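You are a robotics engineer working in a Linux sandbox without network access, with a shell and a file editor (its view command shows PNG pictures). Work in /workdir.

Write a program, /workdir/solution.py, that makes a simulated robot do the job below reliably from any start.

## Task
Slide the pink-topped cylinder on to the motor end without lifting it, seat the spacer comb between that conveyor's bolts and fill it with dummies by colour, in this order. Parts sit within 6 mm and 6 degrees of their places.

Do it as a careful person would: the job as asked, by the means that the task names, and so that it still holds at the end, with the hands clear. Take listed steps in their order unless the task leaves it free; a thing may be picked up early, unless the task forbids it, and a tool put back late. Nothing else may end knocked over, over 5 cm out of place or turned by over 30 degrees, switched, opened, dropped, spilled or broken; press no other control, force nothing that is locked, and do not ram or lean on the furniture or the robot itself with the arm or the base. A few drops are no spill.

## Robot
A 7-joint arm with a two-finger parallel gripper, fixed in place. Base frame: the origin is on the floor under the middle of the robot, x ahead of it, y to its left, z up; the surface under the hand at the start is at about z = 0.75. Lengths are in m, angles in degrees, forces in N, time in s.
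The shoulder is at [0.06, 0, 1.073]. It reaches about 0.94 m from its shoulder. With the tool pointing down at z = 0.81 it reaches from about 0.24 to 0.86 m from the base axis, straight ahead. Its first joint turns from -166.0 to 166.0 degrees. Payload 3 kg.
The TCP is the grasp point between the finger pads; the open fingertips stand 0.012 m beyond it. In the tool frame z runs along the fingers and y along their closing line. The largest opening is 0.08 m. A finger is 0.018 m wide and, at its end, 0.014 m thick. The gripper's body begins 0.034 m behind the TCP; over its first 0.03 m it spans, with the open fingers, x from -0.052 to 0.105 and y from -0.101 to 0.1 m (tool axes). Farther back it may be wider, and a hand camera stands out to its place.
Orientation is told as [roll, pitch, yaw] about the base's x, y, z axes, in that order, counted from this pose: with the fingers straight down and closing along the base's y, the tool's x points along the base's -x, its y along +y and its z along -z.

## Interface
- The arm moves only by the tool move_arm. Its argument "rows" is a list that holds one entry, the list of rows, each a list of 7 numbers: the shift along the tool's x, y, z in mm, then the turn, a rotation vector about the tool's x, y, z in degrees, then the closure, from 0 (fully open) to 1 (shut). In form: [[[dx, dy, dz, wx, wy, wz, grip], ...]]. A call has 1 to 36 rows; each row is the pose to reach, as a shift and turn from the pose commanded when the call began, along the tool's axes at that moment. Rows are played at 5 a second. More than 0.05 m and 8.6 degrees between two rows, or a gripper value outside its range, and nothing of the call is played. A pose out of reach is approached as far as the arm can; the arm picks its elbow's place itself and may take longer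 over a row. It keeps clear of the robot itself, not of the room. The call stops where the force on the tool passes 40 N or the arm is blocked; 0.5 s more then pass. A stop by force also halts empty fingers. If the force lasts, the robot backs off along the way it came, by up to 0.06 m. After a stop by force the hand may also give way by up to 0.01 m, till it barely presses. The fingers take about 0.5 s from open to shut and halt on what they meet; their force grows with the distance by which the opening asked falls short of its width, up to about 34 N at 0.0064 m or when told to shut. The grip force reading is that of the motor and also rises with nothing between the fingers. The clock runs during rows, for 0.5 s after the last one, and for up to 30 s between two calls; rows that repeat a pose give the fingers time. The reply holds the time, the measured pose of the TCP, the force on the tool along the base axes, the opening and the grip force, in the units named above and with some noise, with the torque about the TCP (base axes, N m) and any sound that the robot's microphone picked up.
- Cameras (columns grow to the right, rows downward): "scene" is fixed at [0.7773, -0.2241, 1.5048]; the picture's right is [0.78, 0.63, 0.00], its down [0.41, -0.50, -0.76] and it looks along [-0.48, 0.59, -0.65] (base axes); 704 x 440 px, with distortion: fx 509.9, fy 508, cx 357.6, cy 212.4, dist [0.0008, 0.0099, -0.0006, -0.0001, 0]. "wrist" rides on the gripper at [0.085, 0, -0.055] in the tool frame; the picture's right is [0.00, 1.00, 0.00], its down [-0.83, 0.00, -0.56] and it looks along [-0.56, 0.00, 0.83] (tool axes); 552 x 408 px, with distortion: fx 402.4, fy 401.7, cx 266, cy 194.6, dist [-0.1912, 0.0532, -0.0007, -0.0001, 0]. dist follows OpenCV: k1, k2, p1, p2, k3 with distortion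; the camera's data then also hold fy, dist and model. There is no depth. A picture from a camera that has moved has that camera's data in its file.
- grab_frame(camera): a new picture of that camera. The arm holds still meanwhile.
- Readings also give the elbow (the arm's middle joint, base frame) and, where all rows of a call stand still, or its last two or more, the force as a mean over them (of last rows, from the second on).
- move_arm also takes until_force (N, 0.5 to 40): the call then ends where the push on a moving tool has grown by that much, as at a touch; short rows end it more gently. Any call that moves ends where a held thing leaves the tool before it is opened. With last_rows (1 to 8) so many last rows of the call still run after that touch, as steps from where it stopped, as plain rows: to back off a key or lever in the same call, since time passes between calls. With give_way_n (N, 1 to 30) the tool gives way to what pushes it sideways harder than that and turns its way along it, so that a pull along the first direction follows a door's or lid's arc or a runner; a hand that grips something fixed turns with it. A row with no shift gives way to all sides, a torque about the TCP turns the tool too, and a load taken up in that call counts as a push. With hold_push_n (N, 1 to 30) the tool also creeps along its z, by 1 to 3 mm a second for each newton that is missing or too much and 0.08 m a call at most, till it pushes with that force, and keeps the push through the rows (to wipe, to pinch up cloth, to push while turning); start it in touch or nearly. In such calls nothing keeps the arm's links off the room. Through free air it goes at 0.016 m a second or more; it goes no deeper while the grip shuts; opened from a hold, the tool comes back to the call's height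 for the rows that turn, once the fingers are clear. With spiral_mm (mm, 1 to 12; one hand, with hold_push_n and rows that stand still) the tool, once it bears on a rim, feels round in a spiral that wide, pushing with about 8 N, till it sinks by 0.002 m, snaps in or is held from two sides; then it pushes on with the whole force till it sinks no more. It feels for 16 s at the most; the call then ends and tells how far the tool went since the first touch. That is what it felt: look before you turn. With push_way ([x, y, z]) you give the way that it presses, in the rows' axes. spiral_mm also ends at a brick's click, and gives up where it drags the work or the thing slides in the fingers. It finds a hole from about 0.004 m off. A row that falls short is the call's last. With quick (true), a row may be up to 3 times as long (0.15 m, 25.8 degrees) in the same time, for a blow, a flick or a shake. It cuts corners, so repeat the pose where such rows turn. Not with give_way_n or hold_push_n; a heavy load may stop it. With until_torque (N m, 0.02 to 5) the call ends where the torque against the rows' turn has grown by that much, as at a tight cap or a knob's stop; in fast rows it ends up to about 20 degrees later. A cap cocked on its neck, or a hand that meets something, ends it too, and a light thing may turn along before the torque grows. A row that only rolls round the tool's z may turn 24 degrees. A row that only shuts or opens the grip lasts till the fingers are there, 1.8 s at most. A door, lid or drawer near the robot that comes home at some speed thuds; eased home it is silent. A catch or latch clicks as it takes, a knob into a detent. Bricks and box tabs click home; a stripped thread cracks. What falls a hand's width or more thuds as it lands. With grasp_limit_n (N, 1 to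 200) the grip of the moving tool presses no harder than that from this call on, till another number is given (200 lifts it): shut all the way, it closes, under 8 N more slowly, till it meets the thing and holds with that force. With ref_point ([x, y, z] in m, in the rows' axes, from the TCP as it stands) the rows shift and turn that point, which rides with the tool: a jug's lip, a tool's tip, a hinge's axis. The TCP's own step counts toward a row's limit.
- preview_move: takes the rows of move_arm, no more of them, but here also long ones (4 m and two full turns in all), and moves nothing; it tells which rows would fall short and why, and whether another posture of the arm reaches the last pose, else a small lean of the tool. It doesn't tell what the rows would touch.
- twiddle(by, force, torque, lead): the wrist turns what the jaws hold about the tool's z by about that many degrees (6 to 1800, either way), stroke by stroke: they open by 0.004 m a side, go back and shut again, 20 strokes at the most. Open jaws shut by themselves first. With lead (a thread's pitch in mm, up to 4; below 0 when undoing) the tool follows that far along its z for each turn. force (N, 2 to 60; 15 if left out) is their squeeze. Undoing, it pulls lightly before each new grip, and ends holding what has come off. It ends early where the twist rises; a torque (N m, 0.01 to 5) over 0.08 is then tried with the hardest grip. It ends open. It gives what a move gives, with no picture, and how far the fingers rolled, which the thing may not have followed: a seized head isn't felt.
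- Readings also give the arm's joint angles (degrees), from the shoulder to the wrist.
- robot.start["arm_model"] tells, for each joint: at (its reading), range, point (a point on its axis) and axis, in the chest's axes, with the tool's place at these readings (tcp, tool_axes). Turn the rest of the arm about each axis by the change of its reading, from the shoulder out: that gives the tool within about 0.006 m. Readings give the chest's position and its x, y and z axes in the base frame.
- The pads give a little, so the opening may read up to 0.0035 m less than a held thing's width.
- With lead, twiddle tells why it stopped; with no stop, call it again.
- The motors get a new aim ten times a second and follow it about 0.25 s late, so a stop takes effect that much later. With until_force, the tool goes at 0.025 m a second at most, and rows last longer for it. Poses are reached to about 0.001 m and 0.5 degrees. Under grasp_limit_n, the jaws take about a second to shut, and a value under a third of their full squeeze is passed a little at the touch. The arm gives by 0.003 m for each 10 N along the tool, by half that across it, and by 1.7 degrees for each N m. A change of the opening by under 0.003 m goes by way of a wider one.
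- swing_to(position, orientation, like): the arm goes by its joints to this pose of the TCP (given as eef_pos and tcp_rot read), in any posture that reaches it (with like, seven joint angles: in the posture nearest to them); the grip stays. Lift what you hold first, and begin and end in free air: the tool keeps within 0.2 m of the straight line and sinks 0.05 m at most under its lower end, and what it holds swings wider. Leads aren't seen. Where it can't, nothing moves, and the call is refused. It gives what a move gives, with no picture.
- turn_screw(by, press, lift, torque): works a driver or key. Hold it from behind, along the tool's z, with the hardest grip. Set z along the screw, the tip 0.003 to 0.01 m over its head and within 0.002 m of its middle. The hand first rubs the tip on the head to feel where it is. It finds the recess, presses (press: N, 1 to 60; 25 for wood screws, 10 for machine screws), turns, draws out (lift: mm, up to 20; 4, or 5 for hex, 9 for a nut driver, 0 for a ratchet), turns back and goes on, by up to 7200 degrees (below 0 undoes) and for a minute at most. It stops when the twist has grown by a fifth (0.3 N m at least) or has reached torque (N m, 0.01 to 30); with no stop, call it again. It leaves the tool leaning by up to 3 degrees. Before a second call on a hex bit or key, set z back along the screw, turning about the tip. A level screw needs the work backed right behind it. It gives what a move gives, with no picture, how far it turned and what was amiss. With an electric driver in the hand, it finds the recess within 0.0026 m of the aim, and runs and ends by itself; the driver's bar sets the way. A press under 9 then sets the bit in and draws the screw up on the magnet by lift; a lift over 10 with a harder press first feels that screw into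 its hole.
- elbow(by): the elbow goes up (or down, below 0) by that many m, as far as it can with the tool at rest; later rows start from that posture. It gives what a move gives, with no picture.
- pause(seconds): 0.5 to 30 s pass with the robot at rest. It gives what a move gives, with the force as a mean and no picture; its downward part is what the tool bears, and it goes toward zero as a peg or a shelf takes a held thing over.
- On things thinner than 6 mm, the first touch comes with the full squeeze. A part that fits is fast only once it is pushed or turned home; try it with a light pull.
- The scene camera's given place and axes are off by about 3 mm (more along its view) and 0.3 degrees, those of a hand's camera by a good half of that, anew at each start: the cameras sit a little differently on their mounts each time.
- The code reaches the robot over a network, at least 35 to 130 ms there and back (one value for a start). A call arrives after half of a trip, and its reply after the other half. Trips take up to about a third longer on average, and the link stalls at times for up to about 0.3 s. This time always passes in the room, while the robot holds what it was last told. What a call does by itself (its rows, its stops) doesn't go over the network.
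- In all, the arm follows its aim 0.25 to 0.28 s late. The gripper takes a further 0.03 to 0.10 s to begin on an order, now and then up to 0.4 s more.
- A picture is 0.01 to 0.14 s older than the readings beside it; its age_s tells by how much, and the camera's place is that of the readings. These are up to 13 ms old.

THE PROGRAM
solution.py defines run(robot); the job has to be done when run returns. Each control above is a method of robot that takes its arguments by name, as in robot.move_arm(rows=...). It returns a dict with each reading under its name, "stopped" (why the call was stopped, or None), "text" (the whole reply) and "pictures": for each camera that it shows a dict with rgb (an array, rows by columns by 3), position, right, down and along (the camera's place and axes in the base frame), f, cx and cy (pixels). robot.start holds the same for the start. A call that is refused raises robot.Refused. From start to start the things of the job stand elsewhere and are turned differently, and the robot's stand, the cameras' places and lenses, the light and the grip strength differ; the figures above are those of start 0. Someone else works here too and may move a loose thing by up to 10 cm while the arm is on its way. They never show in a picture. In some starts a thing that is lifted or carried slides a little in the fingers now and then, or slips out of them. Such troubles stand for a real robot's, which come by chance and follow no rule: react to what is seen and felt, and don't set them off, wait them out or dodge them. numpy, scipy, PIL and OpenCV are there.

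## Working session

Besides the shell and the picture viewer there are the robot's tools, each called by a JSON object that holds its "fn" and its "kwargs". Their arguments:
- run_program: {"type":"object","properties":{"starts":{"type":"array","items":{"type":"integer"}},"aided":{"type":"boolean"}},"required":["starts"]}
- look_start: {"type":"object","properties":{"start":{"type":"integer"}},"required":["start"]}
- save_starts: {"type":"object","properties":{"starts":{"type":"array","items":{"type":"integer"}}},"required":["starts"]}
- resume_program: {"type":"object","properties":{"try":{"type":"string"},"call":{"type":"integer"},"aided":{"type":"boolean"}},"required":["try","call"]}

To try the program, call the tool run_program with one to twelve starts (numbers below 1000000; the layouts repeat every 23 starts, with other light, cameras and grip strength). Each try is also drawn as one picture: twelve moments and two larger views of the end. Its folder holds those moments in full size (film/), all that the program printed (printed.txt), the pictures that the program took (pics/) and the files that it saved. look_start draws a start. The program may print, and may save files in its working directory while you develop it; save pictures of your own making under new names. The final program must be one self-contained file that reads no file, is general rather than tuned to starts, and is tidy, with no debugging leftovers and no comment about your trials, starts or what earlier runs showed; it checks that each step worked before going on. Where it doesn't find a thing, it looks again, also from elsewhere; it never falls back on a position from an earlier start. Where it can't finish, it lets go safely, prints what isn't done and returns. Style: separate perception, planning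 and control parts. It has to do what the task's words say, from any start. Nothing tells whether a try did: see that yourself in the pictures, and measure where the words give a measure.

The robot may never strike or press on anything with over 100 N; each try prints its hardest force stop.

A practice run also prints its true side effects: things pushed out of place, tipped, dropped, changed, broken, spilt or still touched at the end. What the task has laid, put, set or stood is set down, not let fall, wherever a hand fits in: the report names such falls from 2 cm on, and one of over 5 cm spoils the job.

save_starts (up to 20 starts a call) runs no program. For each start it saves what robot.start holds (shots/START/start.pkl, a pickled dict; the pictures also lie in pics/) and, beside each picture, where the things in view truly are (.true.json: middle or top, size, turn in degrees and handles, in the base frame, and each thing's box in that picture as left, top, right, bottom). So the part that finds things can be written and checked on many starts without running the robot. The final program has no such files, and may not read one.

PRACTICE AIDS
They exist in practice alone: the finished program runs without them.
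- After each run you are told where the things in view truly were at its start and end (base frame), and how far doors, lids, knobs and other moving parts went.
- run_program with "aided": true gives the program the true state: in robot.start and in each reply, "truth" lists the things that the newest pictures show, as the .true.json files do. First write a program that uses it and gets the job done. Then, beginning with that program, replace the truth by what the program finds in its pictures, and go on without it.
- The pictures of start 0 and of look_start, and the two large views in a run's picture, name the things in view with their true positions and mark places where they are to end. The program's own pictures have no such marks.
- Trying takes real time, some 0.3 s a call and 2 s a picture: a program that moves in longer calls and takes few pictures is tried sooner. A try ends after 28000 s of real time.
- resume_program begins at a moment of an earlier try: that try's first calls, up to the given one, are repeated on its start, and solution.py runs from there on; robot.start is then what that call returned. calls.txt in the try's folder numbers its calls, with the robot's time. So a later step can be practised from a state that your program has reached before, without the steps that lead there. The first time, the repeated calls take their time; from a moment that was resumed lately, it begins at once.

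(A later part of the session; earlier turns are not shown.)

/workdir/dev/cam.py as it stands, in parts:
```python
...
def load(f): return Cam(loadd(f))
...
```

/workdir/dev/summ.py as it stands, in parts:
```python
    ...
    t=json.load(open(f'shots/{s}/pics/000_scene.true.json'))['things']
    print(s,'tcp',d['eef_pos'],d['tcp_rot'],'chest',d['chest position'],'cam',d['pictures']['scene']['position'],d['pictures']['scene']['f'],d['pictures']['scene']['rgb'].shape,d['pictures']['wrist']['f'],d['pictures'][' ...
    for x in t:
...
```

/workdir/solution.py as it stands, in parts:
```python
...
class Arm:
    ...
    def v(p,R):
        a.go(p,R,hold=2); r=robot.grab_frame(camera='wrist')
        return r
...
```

View /tmp/a.png

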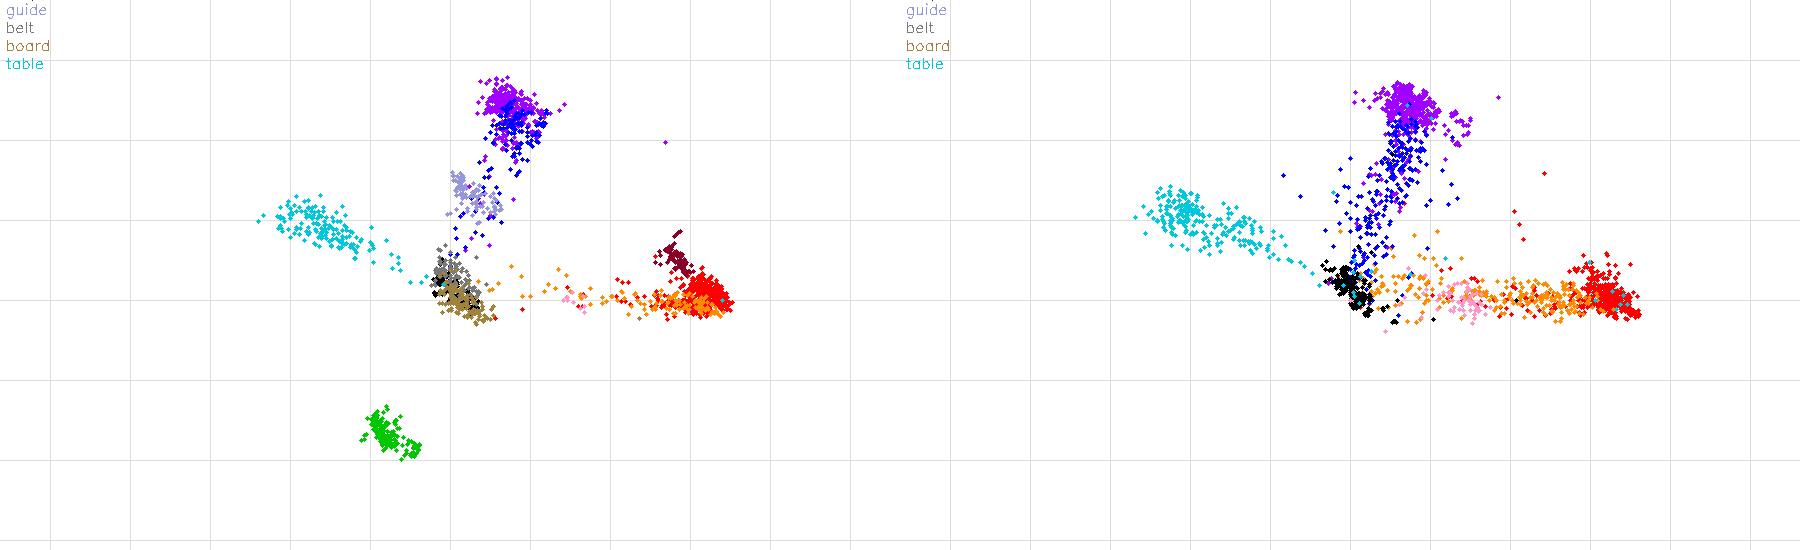

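```bash
cd /workdir/dev; cat > p0_head.py <<'E'
"""Slide the pink-topped cylinder to the motor end, seat the spacer comb, fill it by colour.

Parts are found by their colours and measured by fitting their outlines to the hand
camera's pictures. Poses are 4 x 4 matrices in the base frame; lengths are in metres and
angles in degrees unless a name says otherwise.
"""
from collections import namedtuple

import cv2
import numpy as np
from scipy.spatial.transform import Rotation

MM = 0.001

# ======================================================================================
# The parts and the robot
# ======================================================================================

TABLE_Z = 0.75                  # nominal; the conveyor's measured height refines it

# Conveyor frame: midway between the inner bolts, level with the rails' tops, x toward the
# motor end, y away from the red plate.
RAIL_HEIGHT = 95 * MM
BELT_DEPTH = 16 * MM
MOTOR_END = np.array([206.7, 2.0]) * MM         # in front of the motor end's sensor
LANE_Y = 1 * MM                                 # midway between the purple guides

# Comb frame: middle of the top face, x along the row of holes.
COMB_LENGTH, COMB_WIDTH, COMB_HEIGHT = 292 * MM, 81 * MM, 20 * MM
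COMB_SEATED = 4 * MM                            # top face above the rails
FIN_HEIGHT, FIN_WIDTH, FIN_THICKNESS = 23 * MM, 38 * MM, 8 * MM
RING_INNER, RING_OUTER = 23 * MM, 30 * MM
HOLES = ((-105 * MM, "red"), (-35 * MM, "purple"), (35 * MM, "purple"), (105 * MM, "red"))

# Dummy and cylinder frames: middle of the body, z along its axis.
RADIUS, HALF_HEIGHT = 20 * MM, 35 * MM
CAP_TOP = 39 * MM

TOOL_DOWN = np.diag([-1.0, 1.0, -1.0, 1.0])
SHOULDER = np.array([0.06, 0.0, 1.073])
WRIST_LENGTH = 0.207                            # from the TCP back to the wrist
EASY_REACH = 0.775                              # from the shoulder to the wrist
FULL_OPENING = 80 * MM
FINGERTIP = 12 * MM                             # beyond the TCP


# ======================================================================================
# Geometry
# ======================================================================================

def pose_at(position, yaw=0.0, pitch=0.0, roll=0.0):
    pose = np.eye(4)
    pose[:3, :3] = Rotation.from_euler("xyz", [roll, pitch, yaw], degrees=True).as_matrix()
    pose[:3, 3] = position
    return pose


def tool_at(position, yaw, pitch=0.0, roll=0.0):
    return pose_at(position, yaw, pitch, roll) @ TOOL_DOWN


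def nudge(step):
    """The pose made of a shift (step[:3]) and a rotation vector in radians (step[3:])."""
    pose = pose_at(step[:3])
    pose[:3, :3] = Rotation.from_rotvec(step[3:]).as_matrix()
    return pose


def step_between(start, end):
    """The step in start's axes for which start @ nudge(step) is end."""
    change = np.linalg.inv(start) @ end
    return np.r_[change[:3, 3], Rotation.from_matrix(change[:3, :3]).as_rotvec()]


def raised(pose, height):
    return pose_at([0, 0, height]) @ pose


def at_height(pose, z):
    return raised(pose, z - pose[2, 3])


def to_base(pose, points):
    return np.asarray(points, float) @ pose[:3, :3].T + pose[:3, 3]


def to_local(pose, points):
    return (np.asarray(points, float) - pose[:3, 3]) @ pose[:3, :3]


def unit(vectors):
    return vectors / (np.linalg.norm(vectors, axis=-1, keepdims=True) + 1e-12)


def bearing(vector):
    return np.degrees(np.arctan2(vector[1], vector[0]))


def wrapped(angle, middle=0.0, period=360.0):
    return (angle - middle + period / 2) % period - period / 2 + middle


def tilt(pose):
    return np.degrees(np.arccos(min(1.0, abs(pose[2, 2]))))


def gap(pose, other):
    """Level distance between two poses."""
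    return np.linalg.norm(pose[:2, 3] - other[:2, 3])


def spokes(count):
    angles = np.arange(count) * 2 * np.pi / count
    return np.c_[np.cos(angles), np.sin(angles), np.zeros(count)]


def drum(radius, half_height, count=12):
    """Points on both rims of a cylinder about z."""
    return np.vstack([spokes(count) * radius + [0, 0, z] for z in (-half_height, half_height)])


def lattice(xs, ys, zs):
    return np.stack(np.meshgrid(xs, ys, zs, indexing="ij"), -1).reshape(-1, 3).astype(float)


E
cat > p1_perc.py <<'E'
# ======================================================================================
# Perception: pictures
# ======================================================================================

# Weights on red, green and blue that make each colour stand out from its surroundings.
CONTRAST = {"red": (1.0, -1.0, 0.0), "purple": (0.8, -1.6, 0.8), "green": (0.0, 1.0, -1.0),
            "white": (0.2, 0.2, 0.2)}


def ramp(values, low, high):
    return np.clip((values - low) / (high - low), 0.0, 1.0)


def colour_maps(rgb):
    """For each colour name, how well each pixel matches it, from 0 to 1."""
    red, green, blue = np.moveaxis(rgb, -1, 0)
    peak = rgb.max(-1)
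    warm, cool = (red - green) / (peak + 10), (blue - green) / (peak + 10)
    light = peak / np.percentile(peak, 85)
    grey = 1 - ramp(np.hypot(warm, cool), 0.2, 0.3)
    return {"red": ramp(warm - np.abs(cool), 0.12, 0.3),
            "pink": ramp(warm - np.abs(cool), 0.06, 0.15) * (1 - ramp(warm, 0.5, 0.6)),
            "purple": ramp(cool, 0.15, 0.3) * ramp(warm, -0.03, 0.04) * (cool > warm),
            "green": ramp(-cool, 0.1, 0.2) * (warm < 0.02),
            "white": ramp(light, 0.45, 0.6) * grey,
            "black": 1 - ramp(light, 0.3, 0.5)}


class View:
    """A picture with its camera. `mount` corrects the camera's reported pose."""

    def __init__(self, picture, mount=np.eye(4)):
        self.rgb = cv2.GaussianBlur(np.asarray(picture["rgb"], np.float32), (0, 0), 0.7)
        self.colours = colour_maps(self.rgb)
        self.matrix = np.array([[picture["f"], 0, picture["cx"]],
                                [0, picture.get("fy", picture["f"]), picture["cy"]], [0, 0, 1]])
        self.distortion = np.array(picture.get("dist", np.zeros(5)), float)
        axes = np.array([picture["right"], picture["down"], picture["along"]], float).T
        self.reported = pose_at(picture["position"])
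        self.reported[:3, :3] = Rotation.from_matrix(axes).as_matrix()
        self.mount = mount
        self.clear = np.zeros(self.rgb.shape[:2], np.float32)
        self.clear[3:-3, 3:-3] = 1

    @property
    def camera(self):
        return self.reported @ self.mount

    def project(self, points):
        local = to_local(self.camera, points)
        depth = np.maximum(local[..., 2], 1e-3)
        x, y = local[..., 0] / depth, local[..., 1] / depth
        k1, k2, p1, p2, k3 = self.distortion
        r2 = np.minimum(x * x + y * y, 1.5)
        scale = 1 + r2 * (k1 + r2 * (k2 + r2 * k3))
        bent = np.stack([x * scale + 2 * p1 * x * y + p2 * (r2 + 2 * x * x),
                         y * scale + p1 * (r2 + 2 * y * y) + 2 * p2 * x * y], -1)
        return np.clip(bent * np.diag(self.matrix)[:2] + self.matrix[:2, 2], -9999, 9999)

    def on_level(self, pixel, z):
        """Where a pixel's ray meets the level z."""
        flat = cv2.undistortPoints(np.array([[pixel]], float), self.matrix, self.distortion)
        ray, eye = self.camera[:3, :3] @ np.r_[flat.ravel(), 1], self.camera[:3, 3]
        return eye + ray * (z - eye[2]) / min(ray[2], -1e-3)

    @staticmethod
    def sample(image, pixels):
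        where = np.ascontiguousarray(pixels, np.float32).reshape(len(pixels), -1, 2)
        values = cv2.remap(image, where, None, cv2.INTER_LINEAR)
        return values.reshape(pixels.shape[:-1] + image.shape[2:])

    def match(self, colour, points):
        """How well the picture shows the colour at each point; 0 where it is not in view."""
        return self.sample(self.colours[colour] * self.clear, self.project(points))

    def shows(self, points):
        return self.sample(self.clear, self.project(points)) > 0.99

    def hide(self, corners):
        """Leave out what lies behind the convex body with these corners."""
        hull = cv2.convexHull(np.round(self.project(corners)).astype(np.int32))
        cv2.fillConvexPoly(self.clear, hull, 0)

    def hide_fingers(self, tool, opening):
        finger = np.vstack([lattice([-10, 10], [-1, 16], [13]),
                            lattice([-12, 12], [-1, 30], [-34])]) * MM + [0, opening / 2, 0]
        for side in (-1, 1):
            self.hide(to_base(tool, finger * [1, side, 1]))


# ======================================================================================
# Perception: outlines
#
# An outline function takes the camera's place in the part's frame. It returns one row
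# for each point of an edge: the point, the edge's direction, the direction into the
# coloured side, and that colour's contrast weights.
# ======================================================================================

def edge_rows(points, along, inward, colour):
    return np.hstack([np.broadcast_to(column, points.shape)
                      for column in (points, along, inward, CONTRAST[colour])])


def line_edge(start, end, inward, colour):
    start, end = np.array(start, float), np.array(end, float)
    points = np.linspace(start, end, max(2, int(np.linalg.norm(end - start) / (2 * MM))))
    return edge_rows(points, unit(end - start), inward, colour)


def arc_edge(middle, radius, outward, inward, colour):
    return edge_rows(middle + outward * radius, np.cross([0, 0, 1], outward), inward, colour)


# Edges of the conveyor's end plates, in mm: colour, y of both faces, (x, z) of both ends,
# and the (x, z) direction into the colour.
PLATE_TOPS = (
    ("green", (-35.3, -30.2), (141, 0.7), (242, 0.7), (0, -1)),
    ("green", (30.2, 35.3), (141, 0.7), (242, 0.7), (0, -1)),
    ("red", (-35.3, -30.2), (-138, 0.7), (-238, 0.7), (0, -1)),
    ("green", (30.2, 35.3), (-138, 0.7), (-238, 0.7), (0, -1)))
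PLATE_FRONTS = (
    ("green", (-36.3, -36.3), (182.5, -27), (182.5, -3), (1, 0)),
    ("green", (-36.3, -36.3), (168.7, -78), (168.7, -62), (1, 0)),
    ("green", (-36.3, -36.3), (130, -28.5), (180, -28.5), (0, -1)),
    ("green", (-35.3, -30.2), (127.5, -58), (127.5, -36), (1, 0)),
    ("green", (-35.3, -30.2), (252.7, -75), (252.7, -35), (-1, 0)),
    ("red", (-36.3, -36.3), (-183.6, -27), (-183.6, -3), (-1, 0)),
    ("red", (-36.3, -36.3), (-166.4, -78), (-166.4, -62), (-1, 0)),
    ("red", (-36.3, -36.3), (-127, -28.5), (-181, -28.5), (0, -1)),
    ("red", (-35.3, -30.2), (-124.8, -58), (-124.8, -36), (-1, 0)),
    ("red", (-35.3, -30.2), (-248.8, -75), (-248.8, -58), (1, 0)))


def conveyor_outline(eye):
    eye = eye / MM
    rows = []
    for colour, faces, start, end, inward in PLATE_TOPS + (PLATE_FRONTS if eye[1] < -90 else ()):
        near, far = sorted(faces, key=lambda y: abs(y - eye[1]))
        y = near if np.dot(eye[::2] - start, inward) > 0 else far
        rows.append(line_edge(np.insert(np.array(start, float), 1, y) * MM,
                              np.insert(np.array(end, float), 1, y) * MM,
                              [inward[0], np.sign(np.mean(faces) - y), inward[1]], colour))
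    return np.vstack(rows)


def comb_outline(eye):
    out = spokes(60)
    rows = np.vstack([arc_edge([x, 0, 0], radius, out, out * side, colour) for x, colour in HOLES
                      for radius, side in ((RING_INNER, 1), (RING_OUTER, -1))])
    sight = rows[:, None, :3] + unit(eye - rows[:, :3])[:, None] * np.arange(0, 60, 4)[:, None] * MM
    fin = np.array([FIN_THICKNESS / 2, FIN_WIDTH / 2, FIN_HEIGHT]) + 0.7 * MM
    return rows[~(np.abs(sight) < fin).all(-1).any(-1)]


def flank_edges(eye, radius, low, high, colour):
    """The two straight edges that a cylinder about z shows."""
    spread = np.degrees(np.arccos(min(1.0, radius / max(np.hypot(*eye[:2]), 1e-6))))
    sides = [pose_at([0, 0, 0], bearing(eye) + turn)[:3, 0] for turn in (-spread, spread)]
    return [line_edge(out * radius + [0, 0, low], out * radius + [0, 0, high], -out, colour)
            for out in sides if spread > 0]


def dummy_outline(colour):
    rounding = 1.5 * MM

    def outline(eye):
        rows = flank_edges(eye, RADIUS, 3 * MM - HALF_HEIGHT, HALF_HEIGHT - 3 * MM, colour)
        wall_seen = spokes(64) @ eye > RADIUS
        for end in (-1, 1):
            out = spokes(64)[wall_seen != (end * eye[2] > HALF_HEIGHT)]
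            rim = arc_edge([0, 0, end * (HALF_HEIGHT - rounding)], RADIUS - rounding, out,
                           -out - [0, 0, end], colour)
            across = unit(np.cross(rim[:, 3:6], eye - rim[:, :3]))
            rim[:, :3] -= rounding * across * np.sign((across * rim[:, 6:9]).sum(1))[:, None]
            rows.append(rim)
        return np.vstack(rows)
    return outline


def cylinder_outline(eye):
    """The white lower half of the pink-topped cylinder."""
    band = 2 * MM
    out = spokes(64)[spokes(64) @ eye > RADIUS]
    return np.vstack(flank_edges(eye, RADIUS, 8 * MM - HALF_HEIGHT, band - 2 * MM, "white")
                     + [arc_edge([0, 0, band], RADIUS, out, [0, 0, -1], "white")])


# ======================================================================================
# Perception: fitting outlines to pictures
# ======================================================================================

# leeway: how far the pose may be off along (mm) and about (degrees) its own three axes.
Guess = namedtuple("Guess", "outline pose leeway views")
# seen: the number of outline points in view; support: the share of them that lie on an edge.
Fit = namedtuple("Fit", "pose seen support")

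LEEWAY_UNITS = np.r_[[MM] * 3, [np.radians(1)] * 3]
ON_LEVEL = (20, 20, 0.5, 0.01, 0.01, 10)
FIXED = (1e-4,) * 6


def edge_offsets(view, outline, pose, reach):
    """Look for an edge within `reach` pixels across each outline point that is in view.

    Returns the points in the base frame, each edge's offset in pixels (NaN if there is
    none), and the pixels by which each point moves toward its edge per metre of shift.
    """
    rows = outline(to_local(pose, view.camera[:3, 3]))
    if len(rows):
        rows = rows[view.shows(to_base(pose, rows[:, :3]))]
    if not len(rows):
        return np.zeros((0, 3)), np.zeros(0), np.zeros((0, 3))
    points = to_base(pose, rows[:, :3])
    pixels = view.project(points)
    slopes = (view.project(points[:, None] + np.eye(3) * 1e-4) - pixels[:, None]) / 1e-4
    along, inward = (np.einsum("nk,nkp->np", rows[:, k:k + 3] @ pose[:3, :3].T, slopes)
                     for k in (3, 6))
    along = unit(along)
    normal = along[:, ::-1] * [1, -1]
    normal *= np.where((normal * inward).sum(1) < 0, -1, 1)[:, None]

    steps = np.arange(-reach - 1.5, reach + 1.6, 0.5)
    probes = pixels[:, None] + steps[:, None] * normal[:, None]
    rgb = sum(view.sample(view.rgb, probes + side * along[:, None]) for side in (-1, 0, 1)) / 3
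    level = np.einsum("nsc,nc->ns", rgb, rows[:, 9:])
    clear = view.sample(view.clear, probes) > 0.5
    rise = (level[:, 4:] - level[:, :-4]) * (clear[:, 4:] & clear[:, :-4])
    steps = steps[3:-3]
    before, middle, after = rise[:, :-2], rise[:, 1:-1], rise[:, 2:]
    peaks = middle * ((middle >= before) & (middle > after) & (middle > 5))
    best = np.arange(len(rows)), np.argmax(peaks * np.exp(-0.5 * (steps / reach) ** 2), 1)
    bend = np.maximum(2 * middle[best] - before[best] - after[best], 1e-6)
    offsets = steps[best[1]] + 0.25 * (after[best] - before[best]) / bend
    offsets[peaks[best] <= 0] = np.nan
    return points, offsets, np.einsum("nkp,np->nk", slopes, normal)


def pose_slopes(pose, points, slopes):
    """Turn slopes per shift of the points into slopes per step of a pose that carries them."""
    local = slopes @ pose[:3, :3]
    return np.c_[local, np.cross(to_local(pose, points), local)]


def fit_together(guesses, reach, mount_leeway=FIXED):
    """Fit several parts at once; with mount_leeway, also the mount that their views share."""
    views = {view for guess in guesses for view in guess.views}
    starts = [guess.pose for guess in guesses] + [guesses[0].views[0].mount]
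    leeways = [guess.leeway for guess in guesses] + [mount_leeway]
    stiffness = (np.array(leeways) * LEEWAY_UNITS).ravel() ** -2.0
    poses = list(starts)
    for span in np.maximum(2, np.round(reach * np.array([1, 1, 0.6, 0.3, 0, 0]))):
        slopes, offsets = [], []
        for k, guess in enumerate(guesses):
            for view in guess.views:
                points, offset, slope = edge_offsets(view, guess.outline, poses[k], span)
                block = np.zeros((len(points), len(stiffness)))
                block[:, 6 * k:6 * k + 6] = pose_slopes(poses[k], points, slope)
                block[:, -6:] = -pose_slopes(view.camera, points, slope)
                slopes.append(block[np.isfinite(offset)])
                offsets.append(offset[np.isfinite(offset)])
        slopes, offsets = np.vstack(slopes), np.concatenate(offsets)
        drift = np.concatenate([step_between(*pair) for pair in zip(starts, poses)])
        step = np.zeros(len(stiffness))
        for scale in span * np.array([1, 0.5, 0.3, 0.2, 0.2]):
            weighted = slopes.T / (1 + ((offsets - slopes @ step) / scale) ** 2) ** 2
            step = np.linalg.solve(weighted @ slopes + np.diag(stiffness),
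                                   weighted @ offsets - stiffness * drift)
        poses = [pose @ nudge(part) for pose, part in zip(poses, step.reshape(-1, 6))]
        if mount_leeway != FIXED:
            for view in views:
                view.mount = poses[-1]
    return [judge(guess.outline, pose, guess.views) for guess, pose in zip(guesses, poses)]


def judge(outline, pose, views):
    offsets = np.concatenate([edge_offsets(view, outline, pose, 3)[1] for view in views])
    return Fit(pose, len(offsets), np.sum(np.abs(offsets) < 1.2) / max(len(offsets), 1))


def fit(outline, pose, leeway, views, reach=8):
    return fit_together([Guess(outline, pose, leeway, views)], reach)[0]


def best_pose(fits, seen, support):
    """The pose of the best fit that is in view and supported well enough, or None."""
    good = [f for f in fits if f.seen >= seen and f.support >= support]
    return max(good, key=lambda f: f.seen * f.support ** 2).pose if good else None


# ======================================================================================
# Perception: finding the parts
# ======================================================================================

def patches(view, colour, z):
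    """Middles of the largest patches of a colour, taken to lie at the level z."""
    mask = (view.colours[colour] * view.clear > 0.5).astype(np.uint8)
    _, _, stats, middles = cv2.connectedComponentsWithStats(cv2.erode(mask, np.ones((3, 3))))
    areas = stats[1:, cv2.CC_STAT_AREA]
    return [view.on_level(middles[k + 1], z) for k in np.argsort(-areas)[:10] if areas[k] > 60]


def find_conveyors(views):
    """Poses of conveyors that show a green motor plate and a red idler plate, best first."""
    greens, reds = ([p for view in views for p in patches(view, colour, TABLE_Z + 0.065)]
                    for colour in ("green", "red"))
    fits = []
    for green in greens:
        for red in reds:
            if abs(np.linalg.norm(green - red) - 0.4) < 0.035:
                pose = pose_at((green + red) / 2, bearing(green - red)) @ pose_at([0, 0.035, 0.03])
                fits.append(fit(conveyor_outline, pose, (30, 30, 5, 0.01, 0.01, 10), views, 14))
    fits.sort(key=lambda f: -f.support)
    return [f.pose for f in fits if f.seen >= 200 and f.support >= 0.5]


def level_grid(middle, span, z, pitch):
    ticks = np.arange(-span, span, pitch)
    return lattice(middle[0] + ticks, middle[1] + ticks, [z]).reshape(len(ticks), len(ticks), 3)


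def find_rings(view, colour, z):
    pitch = 3 * MM
    grid = level_grid([0.3, 0.0], 0.85, z, pitch)
    radii = np.hypot(*np.mgrid[-12:13, -12:13]) * pitch
    ring = (radii > RING_INNER) & (radii < RING_OUTER)
    hole = radii < RING_INNER - 5 * MM
    score = cv2.filter2D(view.match(colour, grid), -1, ring / ring.sum() - hole / hole.sum())
    tops = (score > 0.25) & (score >= cv2.dilate(score, np.ones((13, 13))))
    return grid[tops][np.argsort(-score[tops])[:5]]


def find_comb(view, z):
    """Pose of the empty comb with its top face near the level z, or None."""
    reds, purples = find_rings(view, "red", z), find_rings(view, "purple", z)
    pitch = HOLES[1][0] - HOLES[0][0]
    guesses = [pose_at(purple + (other - purple) * share, bearing(other - purple))
               for k, purple in enumerate(purples)
               for others, share in ((reds, -0.5), (purples[:k], 0.5)) for other in others
               if abs(np.linalg.norm(other - purple) - pitch) < 8 * MM]
    return best_pose([fit(comb_outline, pose, (20, 20, 3, 1, 1, 10), [view], 12)
                      for pose in guesses], 200, 0.55)


def find_dummies(view, colour, floor, lying=False):
    """Fits of the dummies of a colour that stand, or lie, on the level `floor`."""
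    grid = level_grid(view.camera[:2, 3], 0.7, floor + (RADIUS if lying else HALF_HEIGHT), 4 * MM)
    inside = cv2.erode(view.match(colour, grid), np.ones((5, 5))) > 0.4
    middles = grid[inside][:20000]
    if not len(middles):
        return []
    turns = [pose_at([0, 0, 0], yaw, 90) for yaw in range(0, 180, 15)] if lying else [np.eye(4)]
    body = np.vstack([drum(RADIUS - 2 * MM, HALF_HEIGHT - 2 * MM), drum(12 * MM, 20 * MM, 4)])

    def filling(points):
        shown = view.shows(points).sum(-1)
        return view.match(colour, points).sum(-1) / np.maximum(shown, 0.75 * len(body))

    scores = np.array([filling(middles[:, None] + to_base(turn, body)) for turn in turns])
    leeway = (0.5, 20, 20, 15, 0.01, 0.01) if lying else ON_LEVEL
    found = []
    for _ in range(14):
        turn, k = np.unravel_index(scores.argmax(), scores.shape)
        if scores[turn, k] < 0.7:
            break
        result = fit(dummy_outline(colour), pose_at(middles[k]) @ turns[turn], leeway, [view])
        good = (result.seen >= 70 and result.support >= 0.6
                and filling(to_base(result.pose, body)) >= 0.7)
        if good and all(gap(result.pose, other.pose) > RADIUS for other in found):
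            found.append(result)
        scores[:, np.linalg.norm(middles - middles[k], axis=1) < (30 if good else 12) * MM] = 0
    return found


def find_cylinder(view, conveyor):
    """Pose of the pink-topped cylinder on the conveyor's belt, or None."""
    middles = to_base(conveyor, lattice(np.arange(-250, 250, 2) * MM, np.arange(-8, 9, 2) * MM,
                                        [HALF_HEIGHT - BELT_DEPTH]))
    toward = unit((view.camera[:3, 3] - middles) * [1, 1, 0])
    wall = np.stack([toward @ pose_at([0, 0, 0], turn)[:3, :3] for turn in range(-60, 61, 20)], 1)
    marks = (("pink", spokes(8) * 6 * MM + [0, 0, CAP_TOP]),
             ("black", spokes(12) * 17 * MM + [0, 0, CAP_TOP - 1 * MM]),
             ("black", wall * RADIUS + [0, 0, 8 * MM]),
             ("white", wall * RADIUS - [0, 0, 5 * MM]))
    scores = np.prod([view.match(colour, middles[:, None] + points).mean(1)
                      for colour, points in marks], 0)
    if scores.max() < 0.15:
        return None
    pose = pose_at(middles[scores.argmax()], bearing(conveyor[:2, 0]))
    return best_pose([fit(cylinder_outline, pose, (5, 5, 0.1, 0.01, 0.01, 0.01), [view])], 25, 0.5)


E
cat > p3_ctrl.py <<'E'
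# ======================================================================================
# Control
# ======================================================================================

class Trouble(Exception):
    """A step did not go as planned."""


class Arm:
    """Moves to poses in the base frame, starting each move from the measured pose."""

    def __init__(self, robot):
        self.robot = robot
        self.readings = robot.start
        self.closure = float(np.clip(1 - self.opening / FULL_OPENING, 0, 1))
        self.mount = np.eye(4)
        self.camera = np.linalg.inv(self.pose) @ View(robot.start["pictures"]["wrist"]).reported

    @property
    def pose(self):
        roll, pitch, yaw = self.readings["tcp_rot"]
        return tool_at(self.readings["eef_pos"], yaw, pitch, roll)

    @property
    def opening(self):
        return self.readings["grip_width"]

    def look(self):
        view = View(self.robot.grab_frame(camera="wrist")["pictures"]["wrist"], self.mount)
        view.hide_fingers(self.pose, self.opening)
        return view

    def play(self, poses, **options):
        """Run through the poses in one call. Returns why it stopped early, or None."""
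        steps = [step_between(self.pose, pose) / LEEWAY_UNITS for pose in poses]
        rows = [[*map(float, step), self.closure] for step in steps]
        self.readings = self.robot.move_arm(rows=[rows], **options)
        return self.readings["stopped"]

    def move(self, target, speed=0.2, **options):
        """Go straight to the target, easing in and out. Returns why it stopped, or None."""
        poses = eased_path(self.pose, target, speed) + [target]
        for first in range(0, len(poses), 36):
            stopped = self.play(poses[first:first + 36], **options)
            if stopped:
                return stopped
        return None

    def go(self, target, speed=0.2):
        """Move through free air."""
        stopped = self.move(target, speed)
        if stopped:
            raise Trouble(f"the arm was stopped on its way: {stopped}")

    def settle(self, target):
        """Move through free air, then take out what error is left."""
        for _ in range(5):
            self.go(target)
            error = np.abs(step_between(self.pose, target) / LEEWAY_UNITS)
            if error[:3].max() < 0.3 and error[3:].max() < 0.15:
                return
        if error.max() > 1.5:
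            raise Trouble("the arm does not reach the pose")

    def open_to(self, opening):
        self.closure = float(np.clip(1 - opening / FULL_OPENING, 0, 1))
        self.play([self.pose] * 2)


E
cat > p2_plan.py <<'E'
# ======================================================================================
# Planning
# ======================================================================================

ROW_TIME = 0.2


def wrist_yaw(yaw, position):
    """The same yaw, counted so that it lies within the wrist's range at that position."""
    return wrapped(yaw, bearing(position) + 45)


def eased_path(start, end, speed):
    """Tool poses, one for each row, that keep the wrist off the end of its range."""
    def coordinates(pose):
        roll, pitch, yaw = Rotation.from_matrix((pose @ TOOL_DOWN)[:3, :3]).as_euler("xyz", True)
        return np.r_[pose[:3, 3], wrist_yaw(yaw, pose[:3, 3]), pitch, roll]

    first = coordinates(start)
    change = coordinates(end) - first
    count = int(np.ceil(1.5 * max(np.linalg.norm(change[:3]) / (speed * ROW_TIME),
                                  np.abs(change[3:]).sum() / 8, 0.1)))
    shares = np.arange(1, count + 1) / count
    rows = first + (shares ** 2 * (3 - 2 * shares))[:, None] * change
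    return [tool_at(row[:3], *row[3:]) for row in rows]


def stretch(tool):
    """How far the wrist is beyond easy reach at this tool pose."""
    return np.linalg.norm(to_base(tool, [0, 0, -WRIST_LENGTH]) - SHOULDER) - EASY_REACH


def viewpoint(camera, point, yaw, distance, pitch=0.0):
    """A tool pose within reach from which the hand camera looks at the point."""
    tool = tool_at([0, 0, 0], yaw, pitch)
    tool[:3, 3] = point - to_base(tool @ camera, [0, 0, distance])
    tool[:2, 3] *= max(1.0, 0.33 / np.linalg.norm(tool[:2, 3]))
    while stretch(tool) > 0:
        tool[:2, 3] *= 0.99
    return tool


E
cat > x_survey.py <<'E'
def run(robot):
    arm=Arm(robot)
    comb=find_comb(View(robot.start['pictures']['scene']),TABLE_Z+COMB_HEIGHT)
    print('comb',None if comb is None else comb[:3,3])
    az=bearing(comb[:3,3])-15
    def look(t):
        arm.go(t); r=arm.readings
        print(r['time'],(step_between(arm.pose,t)/LEEWAY_UNITS).round(1),r['joint angles'])
        return arm.look()
    views=[]
    for a in (az,az-30,az+30):
        views.append(look(tool_at(to_base(pose_at([0,0,0],a),[0.42,0,1.17]),a)))
        cs=find_conveyors(views)
        if cs: break
    C=cs[0]; phi=bearing(C[:2,1]); print('conv',len(views),C[:3,3],phi)
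    look(viewpoint(arm.camera,to_base(C,[.17,-.01,-.02]),phi,0.27))
    look(viewpoint(arm.camera,to_base(C,[.05,-.2,-.06]),phi,0.42))
    p=comb[:3,3]; az=bearing(p)
    look(viewpoint(arm.camera,p,az-50,0.29,20))
    look(viewpoint(arm.camera,p,az+20,0.31,-8))
    look(viewpoint(arm.camera,p,az+80,0.29,25))
    look(viewpoint(arm.camera,p,az+130,0.29))
    look(viewpoint(arm.camera,to_base(C,[-.18,-.01,-.02]),phi+55,0.25))
    look(viewpoint(arm.camera,to_base(C,[-.18,-.01,-.02]),phi-40,0.25))
    look(viewpoint(arm.camera,to_base(C,[-.18,-.01,-.02]),phi,0.27))
    t=arm.pose
    for d in (.0003,.0005,.001,-.0003,-.0005,-.001):
        t0=arm.pose; arm.go(pose_at([d,d,0])@t0); print(d,((arm.pose-t0)[:3,3]*1000).round(1))
E
cat > mk.sh <<'E'
#!/bin/bash
cd /workdir/dev; cat p0_head.py p1_perc.py p2_plan.py p3_ctrl.py $(ls p4_job.py 2>/dev/null) > sol.py; cat sol.py "$@" > ../solution.py
E
chmod +x mk.sh; ./mk.sh x_survey.py
cat > t5.py <<'E'
from sol import *
import pickle,json,time
for s in range(63):
    d=pickle.load(open(f'../shots/{s}/start.pkl','rb')); t=json.load(open(f'../shots/{s}/pics/000_scene.true.json'))['things']
    T={x['name']:x for x in t}; o=[]
    for cn in ('scene','wrist'):
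        t0=time.time(); v=View(d['pictures'][cn])
        if cn=='wrist': v.hide_fingers(tool_at(d['eef_pos'],0),.08)
        c=find_comb(v,.77); o.append(None if c is None else ((c[:2,3]-T['spacer comb']['centre'][:2])*1000).round().tolist())
        e=[]
        for col in('red','purple'):
            for f in find_dummies(v,col,.75): e.append((round(1000*min(np.linalg.norm(f.pose[:2,3]-x['centre'][:2]) for x in t if x['name']==col+' dummy')),round(float(f.support),1)))
        o.append(e)
    cs=find_conveyors([v]); o.append([(to_local(c,T['pink-topped cylinder']['centre'])*1000).round().tolist() for c in cs[:2]])
    print(s,*o,round(time.time()-t0,1))
E
python3 t5.py
```

```text
0 [-6.0, -5.0] [(8, 1.0), (8, 1.0), (7, 1.0), (7, 1.0)] None [(3, 1.0), (3, 0.8), (3, 0.9)] [] 0.2
1 [-4.0, 0.0] [(2, 1.0), (2, 1.0), (2, 1.0), (1, 1.0)] [-1.0, -2.0] [(2, 0.8), (1, 0.9), (2, 0.9), (1, 0.9)] [[-215.0, 4.0, 20.0]] 0.4
2 [0.0, 3.0] [(1, 1.0), (1, 1.0)] [5.0, -4.0] [(3, 1.0), (2, 0.9)] [[-217.0, 5.0, 20.0]] 0.3
3 [-5.0, 4.0] [] [3.0, -1.0] [(1, 0.9)] [[-215.0, 3.0, 20.0]] 0.3
4 [-6.0, 2.0] [(6, 0.9), (4, 1.0), (5, 1.0), (5, 0.9)] [-1.0, -2.0] [] [] 0.3
5 [4.0, 2.0] [(5, 1.0), (4, 1.0), (3, 0.9)] None [(3, 0.9), (3, 0.8), (3, 0.8), (2, 0.9)] [] 0.3
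6 [11.0, -11.0] [(13, 1.0), (14, 0.8), (13, 1.0), (13, 0.9)] [1.0, 2.0] [(3, 0.8), (4, 0.8), (4, 0.8), (3, 0.7)] [[-214.0, 2.0, 22.0]] 0.5
7 [2.0, -3.0] [(9, 1.0), (8, 1.0), (5, 1.0), (7, 1.0)] [0.0, 2.0] [(3, 1.0), (3, 1.0), (2, 1.0)] [] 0.2
8 [3.0, 1.0] [(3, 1.0), (4, 1.0)] None [(2, 1.0)] [] 0.2
9 [4.0, 0.0] [(3, 1.0), (3, 0.8)] None [(4, 1.0), (4, 1.0), (6, 1.0), (5, 1.0)] [] 0.3
10 [-5.0, -2.0] [(5, 1.0), (5, 0.8), (5, 1.0), (5, 1.0)] [-1.0, 2.0] [(1, 1.0), (1, 0.9), (1, 0.9)] [[-214.0, 5.0, 19.0]] 0.4
11 [-11.0, 6.0] [(6, 1.0), (6, 0.9), (3, 1.0)] [-2.0, -2.0] [(3, 1.0), (4, 1.0), (3, 0.7)] [[-215.0, 4.0, 22.0]] 0.4
12 [-0.0, -3.0] [(2, 0.9), (3, 1.0)] None [(2, 1.0), (2, 1.0), (2, 0.8), (2, 0.8)] [] 0.2
13 [-3.0, -10.0] [] [-1.0, -0.0] [(2, 0.8), (2, 0.9)] [] 0.4
14 [-2.0, 0.0] [(6, 0.9), (5, 1.0), (4, 1.0)] None [(3, 0.9), (3, 0.9), (2, 1.0)] [] 0.2
15 [3.0, 7.0] [(8, 1.0), (8, 1.0)] None [(4, 0.9), (5, 1.0), (5, 0.7), (7, 0.7)] [] 0.2
16 [-5.0, -2.0] [(8, 1.0), (7, 1.0)] [-2.0, -0.0] [(2, 1.0), (3, 1.0), (1, 1.0), (2, 1.0)] [] 0.3
17 [-4.0, 1.0] [(4, 1.0), (4, 1.0), (3, 1.0), (4, 1.0)] [3.0, 4.0] [(1, 0.9), (2, 0.9), (1, 1.0), (1, 1.0)] [] 0.2
18 [0.0, 0.0] [(3, 1.0)] None [(5, 1.0), (5, 1.0), (5, 0.9), (5, 0.9)] [] 0.2
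19 [-2.0, -8.0] [(8, 1.0), (7, 1.0), (6, 1.0), (6, 1.0)] [4.0, -1.0] [(1, 0.8), (1, 0.8)] [[-218.0, 1.0, 23.0]] 0.4
20 [8.0, -3.0] [(10, 1.0)] None [(2, 1.0), (2, 1.0), (2, 1.0)] [] 0.2
21 [-4.0, 3.0] [(7, 1.0)] [2.0, 1.0] [(2, 1.0), (1, 1.0), (1, 1.0)] [] 0.2
22 [0.0, 6.0] [(5, 1.0), (4, 1.0), (3, 1.0)] [-1.0, 0.0] [] [[-213.0, 3.0, 17.0]] 0.3
23 [9.0, -3.0] [(9, 1.0)] None [(3, 1.0), (2, 1.0)] [] 0.2
24 [-0.0, -8.0] [] [-1.0, 1.0] [(3, 1.0), (2, 1.0)] [] 0.3
25 [-2.0, 6.0] [(4, 1.0), (4, 1.0), (4, 1.0), (4, 1.0)] [-3.0, 2.0] [(2, 1.0), (3, 1.0)] [[-211.0, 5.0, 19.0]] 0.4
26 [-3.0, 3.0] [(4, 1.0), (4, 0.9), (3, 1.0), (4, 1.0)] None [(5, 1.0), (4, 1.0), (3, 1.0), (3, 1.0)] [] 0.2
27 [-5.0, 5.0] [(3, 1.0), (5, 1.0), (4, 1.0)] None [(4, 1.0), (3, 1.0), (3, 0.7), (3, 0.9)] [] 0.3
28 [1.0, -3.0] [(3, 1.0), (3, 1.0), (2, 1.0), (3, 1.0)] [0.0, -2.0] [(3, 1.0)] [[-214.0, 5.0, 20.0]] 0.4
29 [-3.0, -3.0] [(3, 1.0), (3, 1.0), (3, 1.0), (4, 1.0)] None [(3, 1.0), (3, 1.0), (2, 0.9), (2, 0.8)] [] 0.3
30 [-8.0, -7.0] [(16, 1.0), (14, 1.0), (17, 1.0)] [1.0, 1.0] [(0, 0.9), (0, 1.0), (1, 0.7), (1, 0.9)] [[-215.0, 4.0, 20.0]] 0.5
31 [6.0, 2.0] [(5, 1.0), (4, 1.0), (5, 0.9)] [-2.0, -0.0] [(2, 1.0), (4, 0.9), (2, 0.7)] [[-213.0, 6.0, 19.0]] 0.4
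32 [-16.0, 5.0] [(13, 1.0), (13, 1.0), (11, 1.0), (12, 1.0)] [1.0, -1.0] [(3, 1.0), (3, 1.0), (4, 0.9)] [] 0.3
33 [-6.0, 2.0] [(6, 1.0), (6, 1.0), (3, 1.0), (4, 1.0)] [1.0, -2.0] [(5, 1.0), (4, 1.0), (7, 0.9)] [[-215.0, 5.0, 15.0]] 0.4
34 [-8.0, 6.0] [(8, 1.0), (9, 1.0), (7, 1.0), (8, 0.9)] [2.0, -1.0] [(1, 1.0), (1, 0.9)] [] 0.4
35 [0.0, 2.0] [] None [(3, 1.0), (3, 1.0)] [[-213.0, 7.0, 15.0]] 0.2
36 [1.0, -2.0] [(1, 0.9)] None [(2, 1.0), (1, 1.0), (2, 0.9), (2, 1.0)] [] 0.2
37 [4.0, 3.0] [] [2.0, -1.0] [(6, 1.0), (6, 0.9), (3, 0.9), (3, 0.7)] [[-214.0, 6.0, 22.0]] 0.4
38 [9.0, 2.0] [(11, 1.0), (13, 1.0), (13, 1.0), (12, 0.9)] [2.0, 1.0] [(1, 1.0), (2, 1.0), (1, 0.9), (2, 0.9)] [] 0.3
39 [-2.0, 3.0] [(4, 1.0), (3, 1.0), (3, 1.0), (4, 1.0)] [0.0, -2.0] [(3, 1.0), (2, 1.0), (2, 0.9)] [[-216.0, 5.0, 18.0], [-216.0, 5.0, 18.0]] 0.4
40 [-6.0, 7.0] [(8, 1.0), (8, 1.0), (8, 1.0), (8, 1.0)] [1.0, -0.0] [(5, 0.9), (3, 1.0), (3, 1.0)] [[-212.0, 3.0, 19.0]] 0.4
41 [-5.0, -5.0] [] [4.0, -5.0] [(8, 0.9)] [] 0.3
42 [-2.0, 7.0] [(5, 1.0), (5, 0.9), (4, 1.0)] [-1.0, -0.0] [(4, 1.0)] [] 0.3
43 [6.0, -0.0] [(7, 1.0), (6, 1.0), (7, 1.0), (7, 1.0)] [-3.0, 5.0] [(7, 0.9), (8, 0.8), (6, 0.9), (10, 0.8)] [] 0.2
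44 [7.0, -2.0] [] None [(4, 1.0), (4, 0.9), (4, 1.0)] [] 0.2
45 [-7.0, 1.0] [(4, 1.0), (5, 1.0), (4, 1.0), (5, 1.0)] None [(1, 0.8), (2, 0.8), (1, 0.8), (2, 0.8)] [] 0.2
46 [-8.0, 8.0] [(9, 1.0), (10, 1.0), (6, 1.0), (7, 1.0)] [2.0, 1.0] [(532, 0.6), (1, 1.0), (2, 1.0), (2, 1.0), (1, 0.8)] [[-215.0, 2.0, 19.0]] 0.4
47 [-1.0, 5.0] [] None [(4, 0.9), (3, 0.8), (3, 1.0), (4, 0.9)] [] 0.2
48 [2.0, -7.0] [(8, 1.0), (8, 1.0)] [-2.0, -3.0] [(3, 1.0), (4, 1.0)] [[-212.0, 8.0, 17.0]] 0.4
49 [-4.0, 2.0] [(3, 0.9), (3, 1.0), (2, 1.0), (2, 1.0)] [2.0, -3.0] [(4, 1.0), (5, 1.0)] [] 0.2
50 [-4.0, -4.0] [(6, 1.0)] [-0.0, 2.0] [(3, 1.0), (4, 1.0)] [] 0.3
51 [-4.0, 6.0] [(3, 1.0), (5, 0.8), (29, 0.6), (5, 1.0), (5, 0.9)] None [(2, 1.0), (1, 1.0), (2, 0.9), (2, 1.0)] [] 0.2
52 [5.0, -2.0] [(6, 1.0), (7, 1.0), (6, 1.0)] None [(2, 1.0), (2, 1.0), (3, 1.0), (2, 1.0)] [] 0.3
53 [-1.0, -5.0] [(5, 1.0), (6, 1.0)] None [(2, 1.0), (2, 1.0), (2, 1.0)] [] 0.2
54 [-1.0, 5.0] [(6, 1.0)] None [(2, 1.0), (3, 0.9), (3, 0.9), (5, 0.8)] [] 0.2
55 [-0.0, -2.0] [(2, 0.8)] None [(4, 1.0), (3, 0.9), (3, 1.0)] [] 0.3
56 [8.0, -2.0] [(7, 1.0), (7, 1.0), (7, 1.0), (6, 1.0)] [2.0, -2.0] [(1, 1.0), (1, 1.0)] [[-214.0, 6.0, 17.0]] 0.4
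57 [3.0, -2.0] [(5, 1.0), (6, 1.0)] None [(1, 1.0), (0, 0.9)] [] 0.2
58 [-1.0, -2.0] [(2, 1.0), (1, 1.0), (2, 1.0), (1, 1.0)] None [(1, 1.0), (2, 1.0), (2, 0.9), (2, 1.0)] [] 0.3
59 [3.0, 9.0] [(8, 1.0), (8, 1.0), (8, 1.0), (9, 1.0)] [2.0, -4.0] [(4, 0.9), (6, 0.9), (5, 0.9)] [[-218.0, 7.0, 22.0]] 0.5
60 [-2.0, 7.0] [(5, 1.0), (3, 1.0), (6, 1.0), (6, 0.9)] None [(2, 1.0), (2, 1.0), (3, 1.0), (3, 0.8)] [] 0.2
61 [-3.0, 3.0] [(5, 1.0), (5, 1.0), (4, 0.8), (4, 0.8)] [-1.0, -2.0] [(3, 1.0), (3, 1.0)] [[-214.0, 7.0, 17.0]] 0.5
62 [3.0, -3.0] [] None [(3, 1.0), (2, 0.9), (3, 0.8), (3, 1.0)] [] 0.3
```

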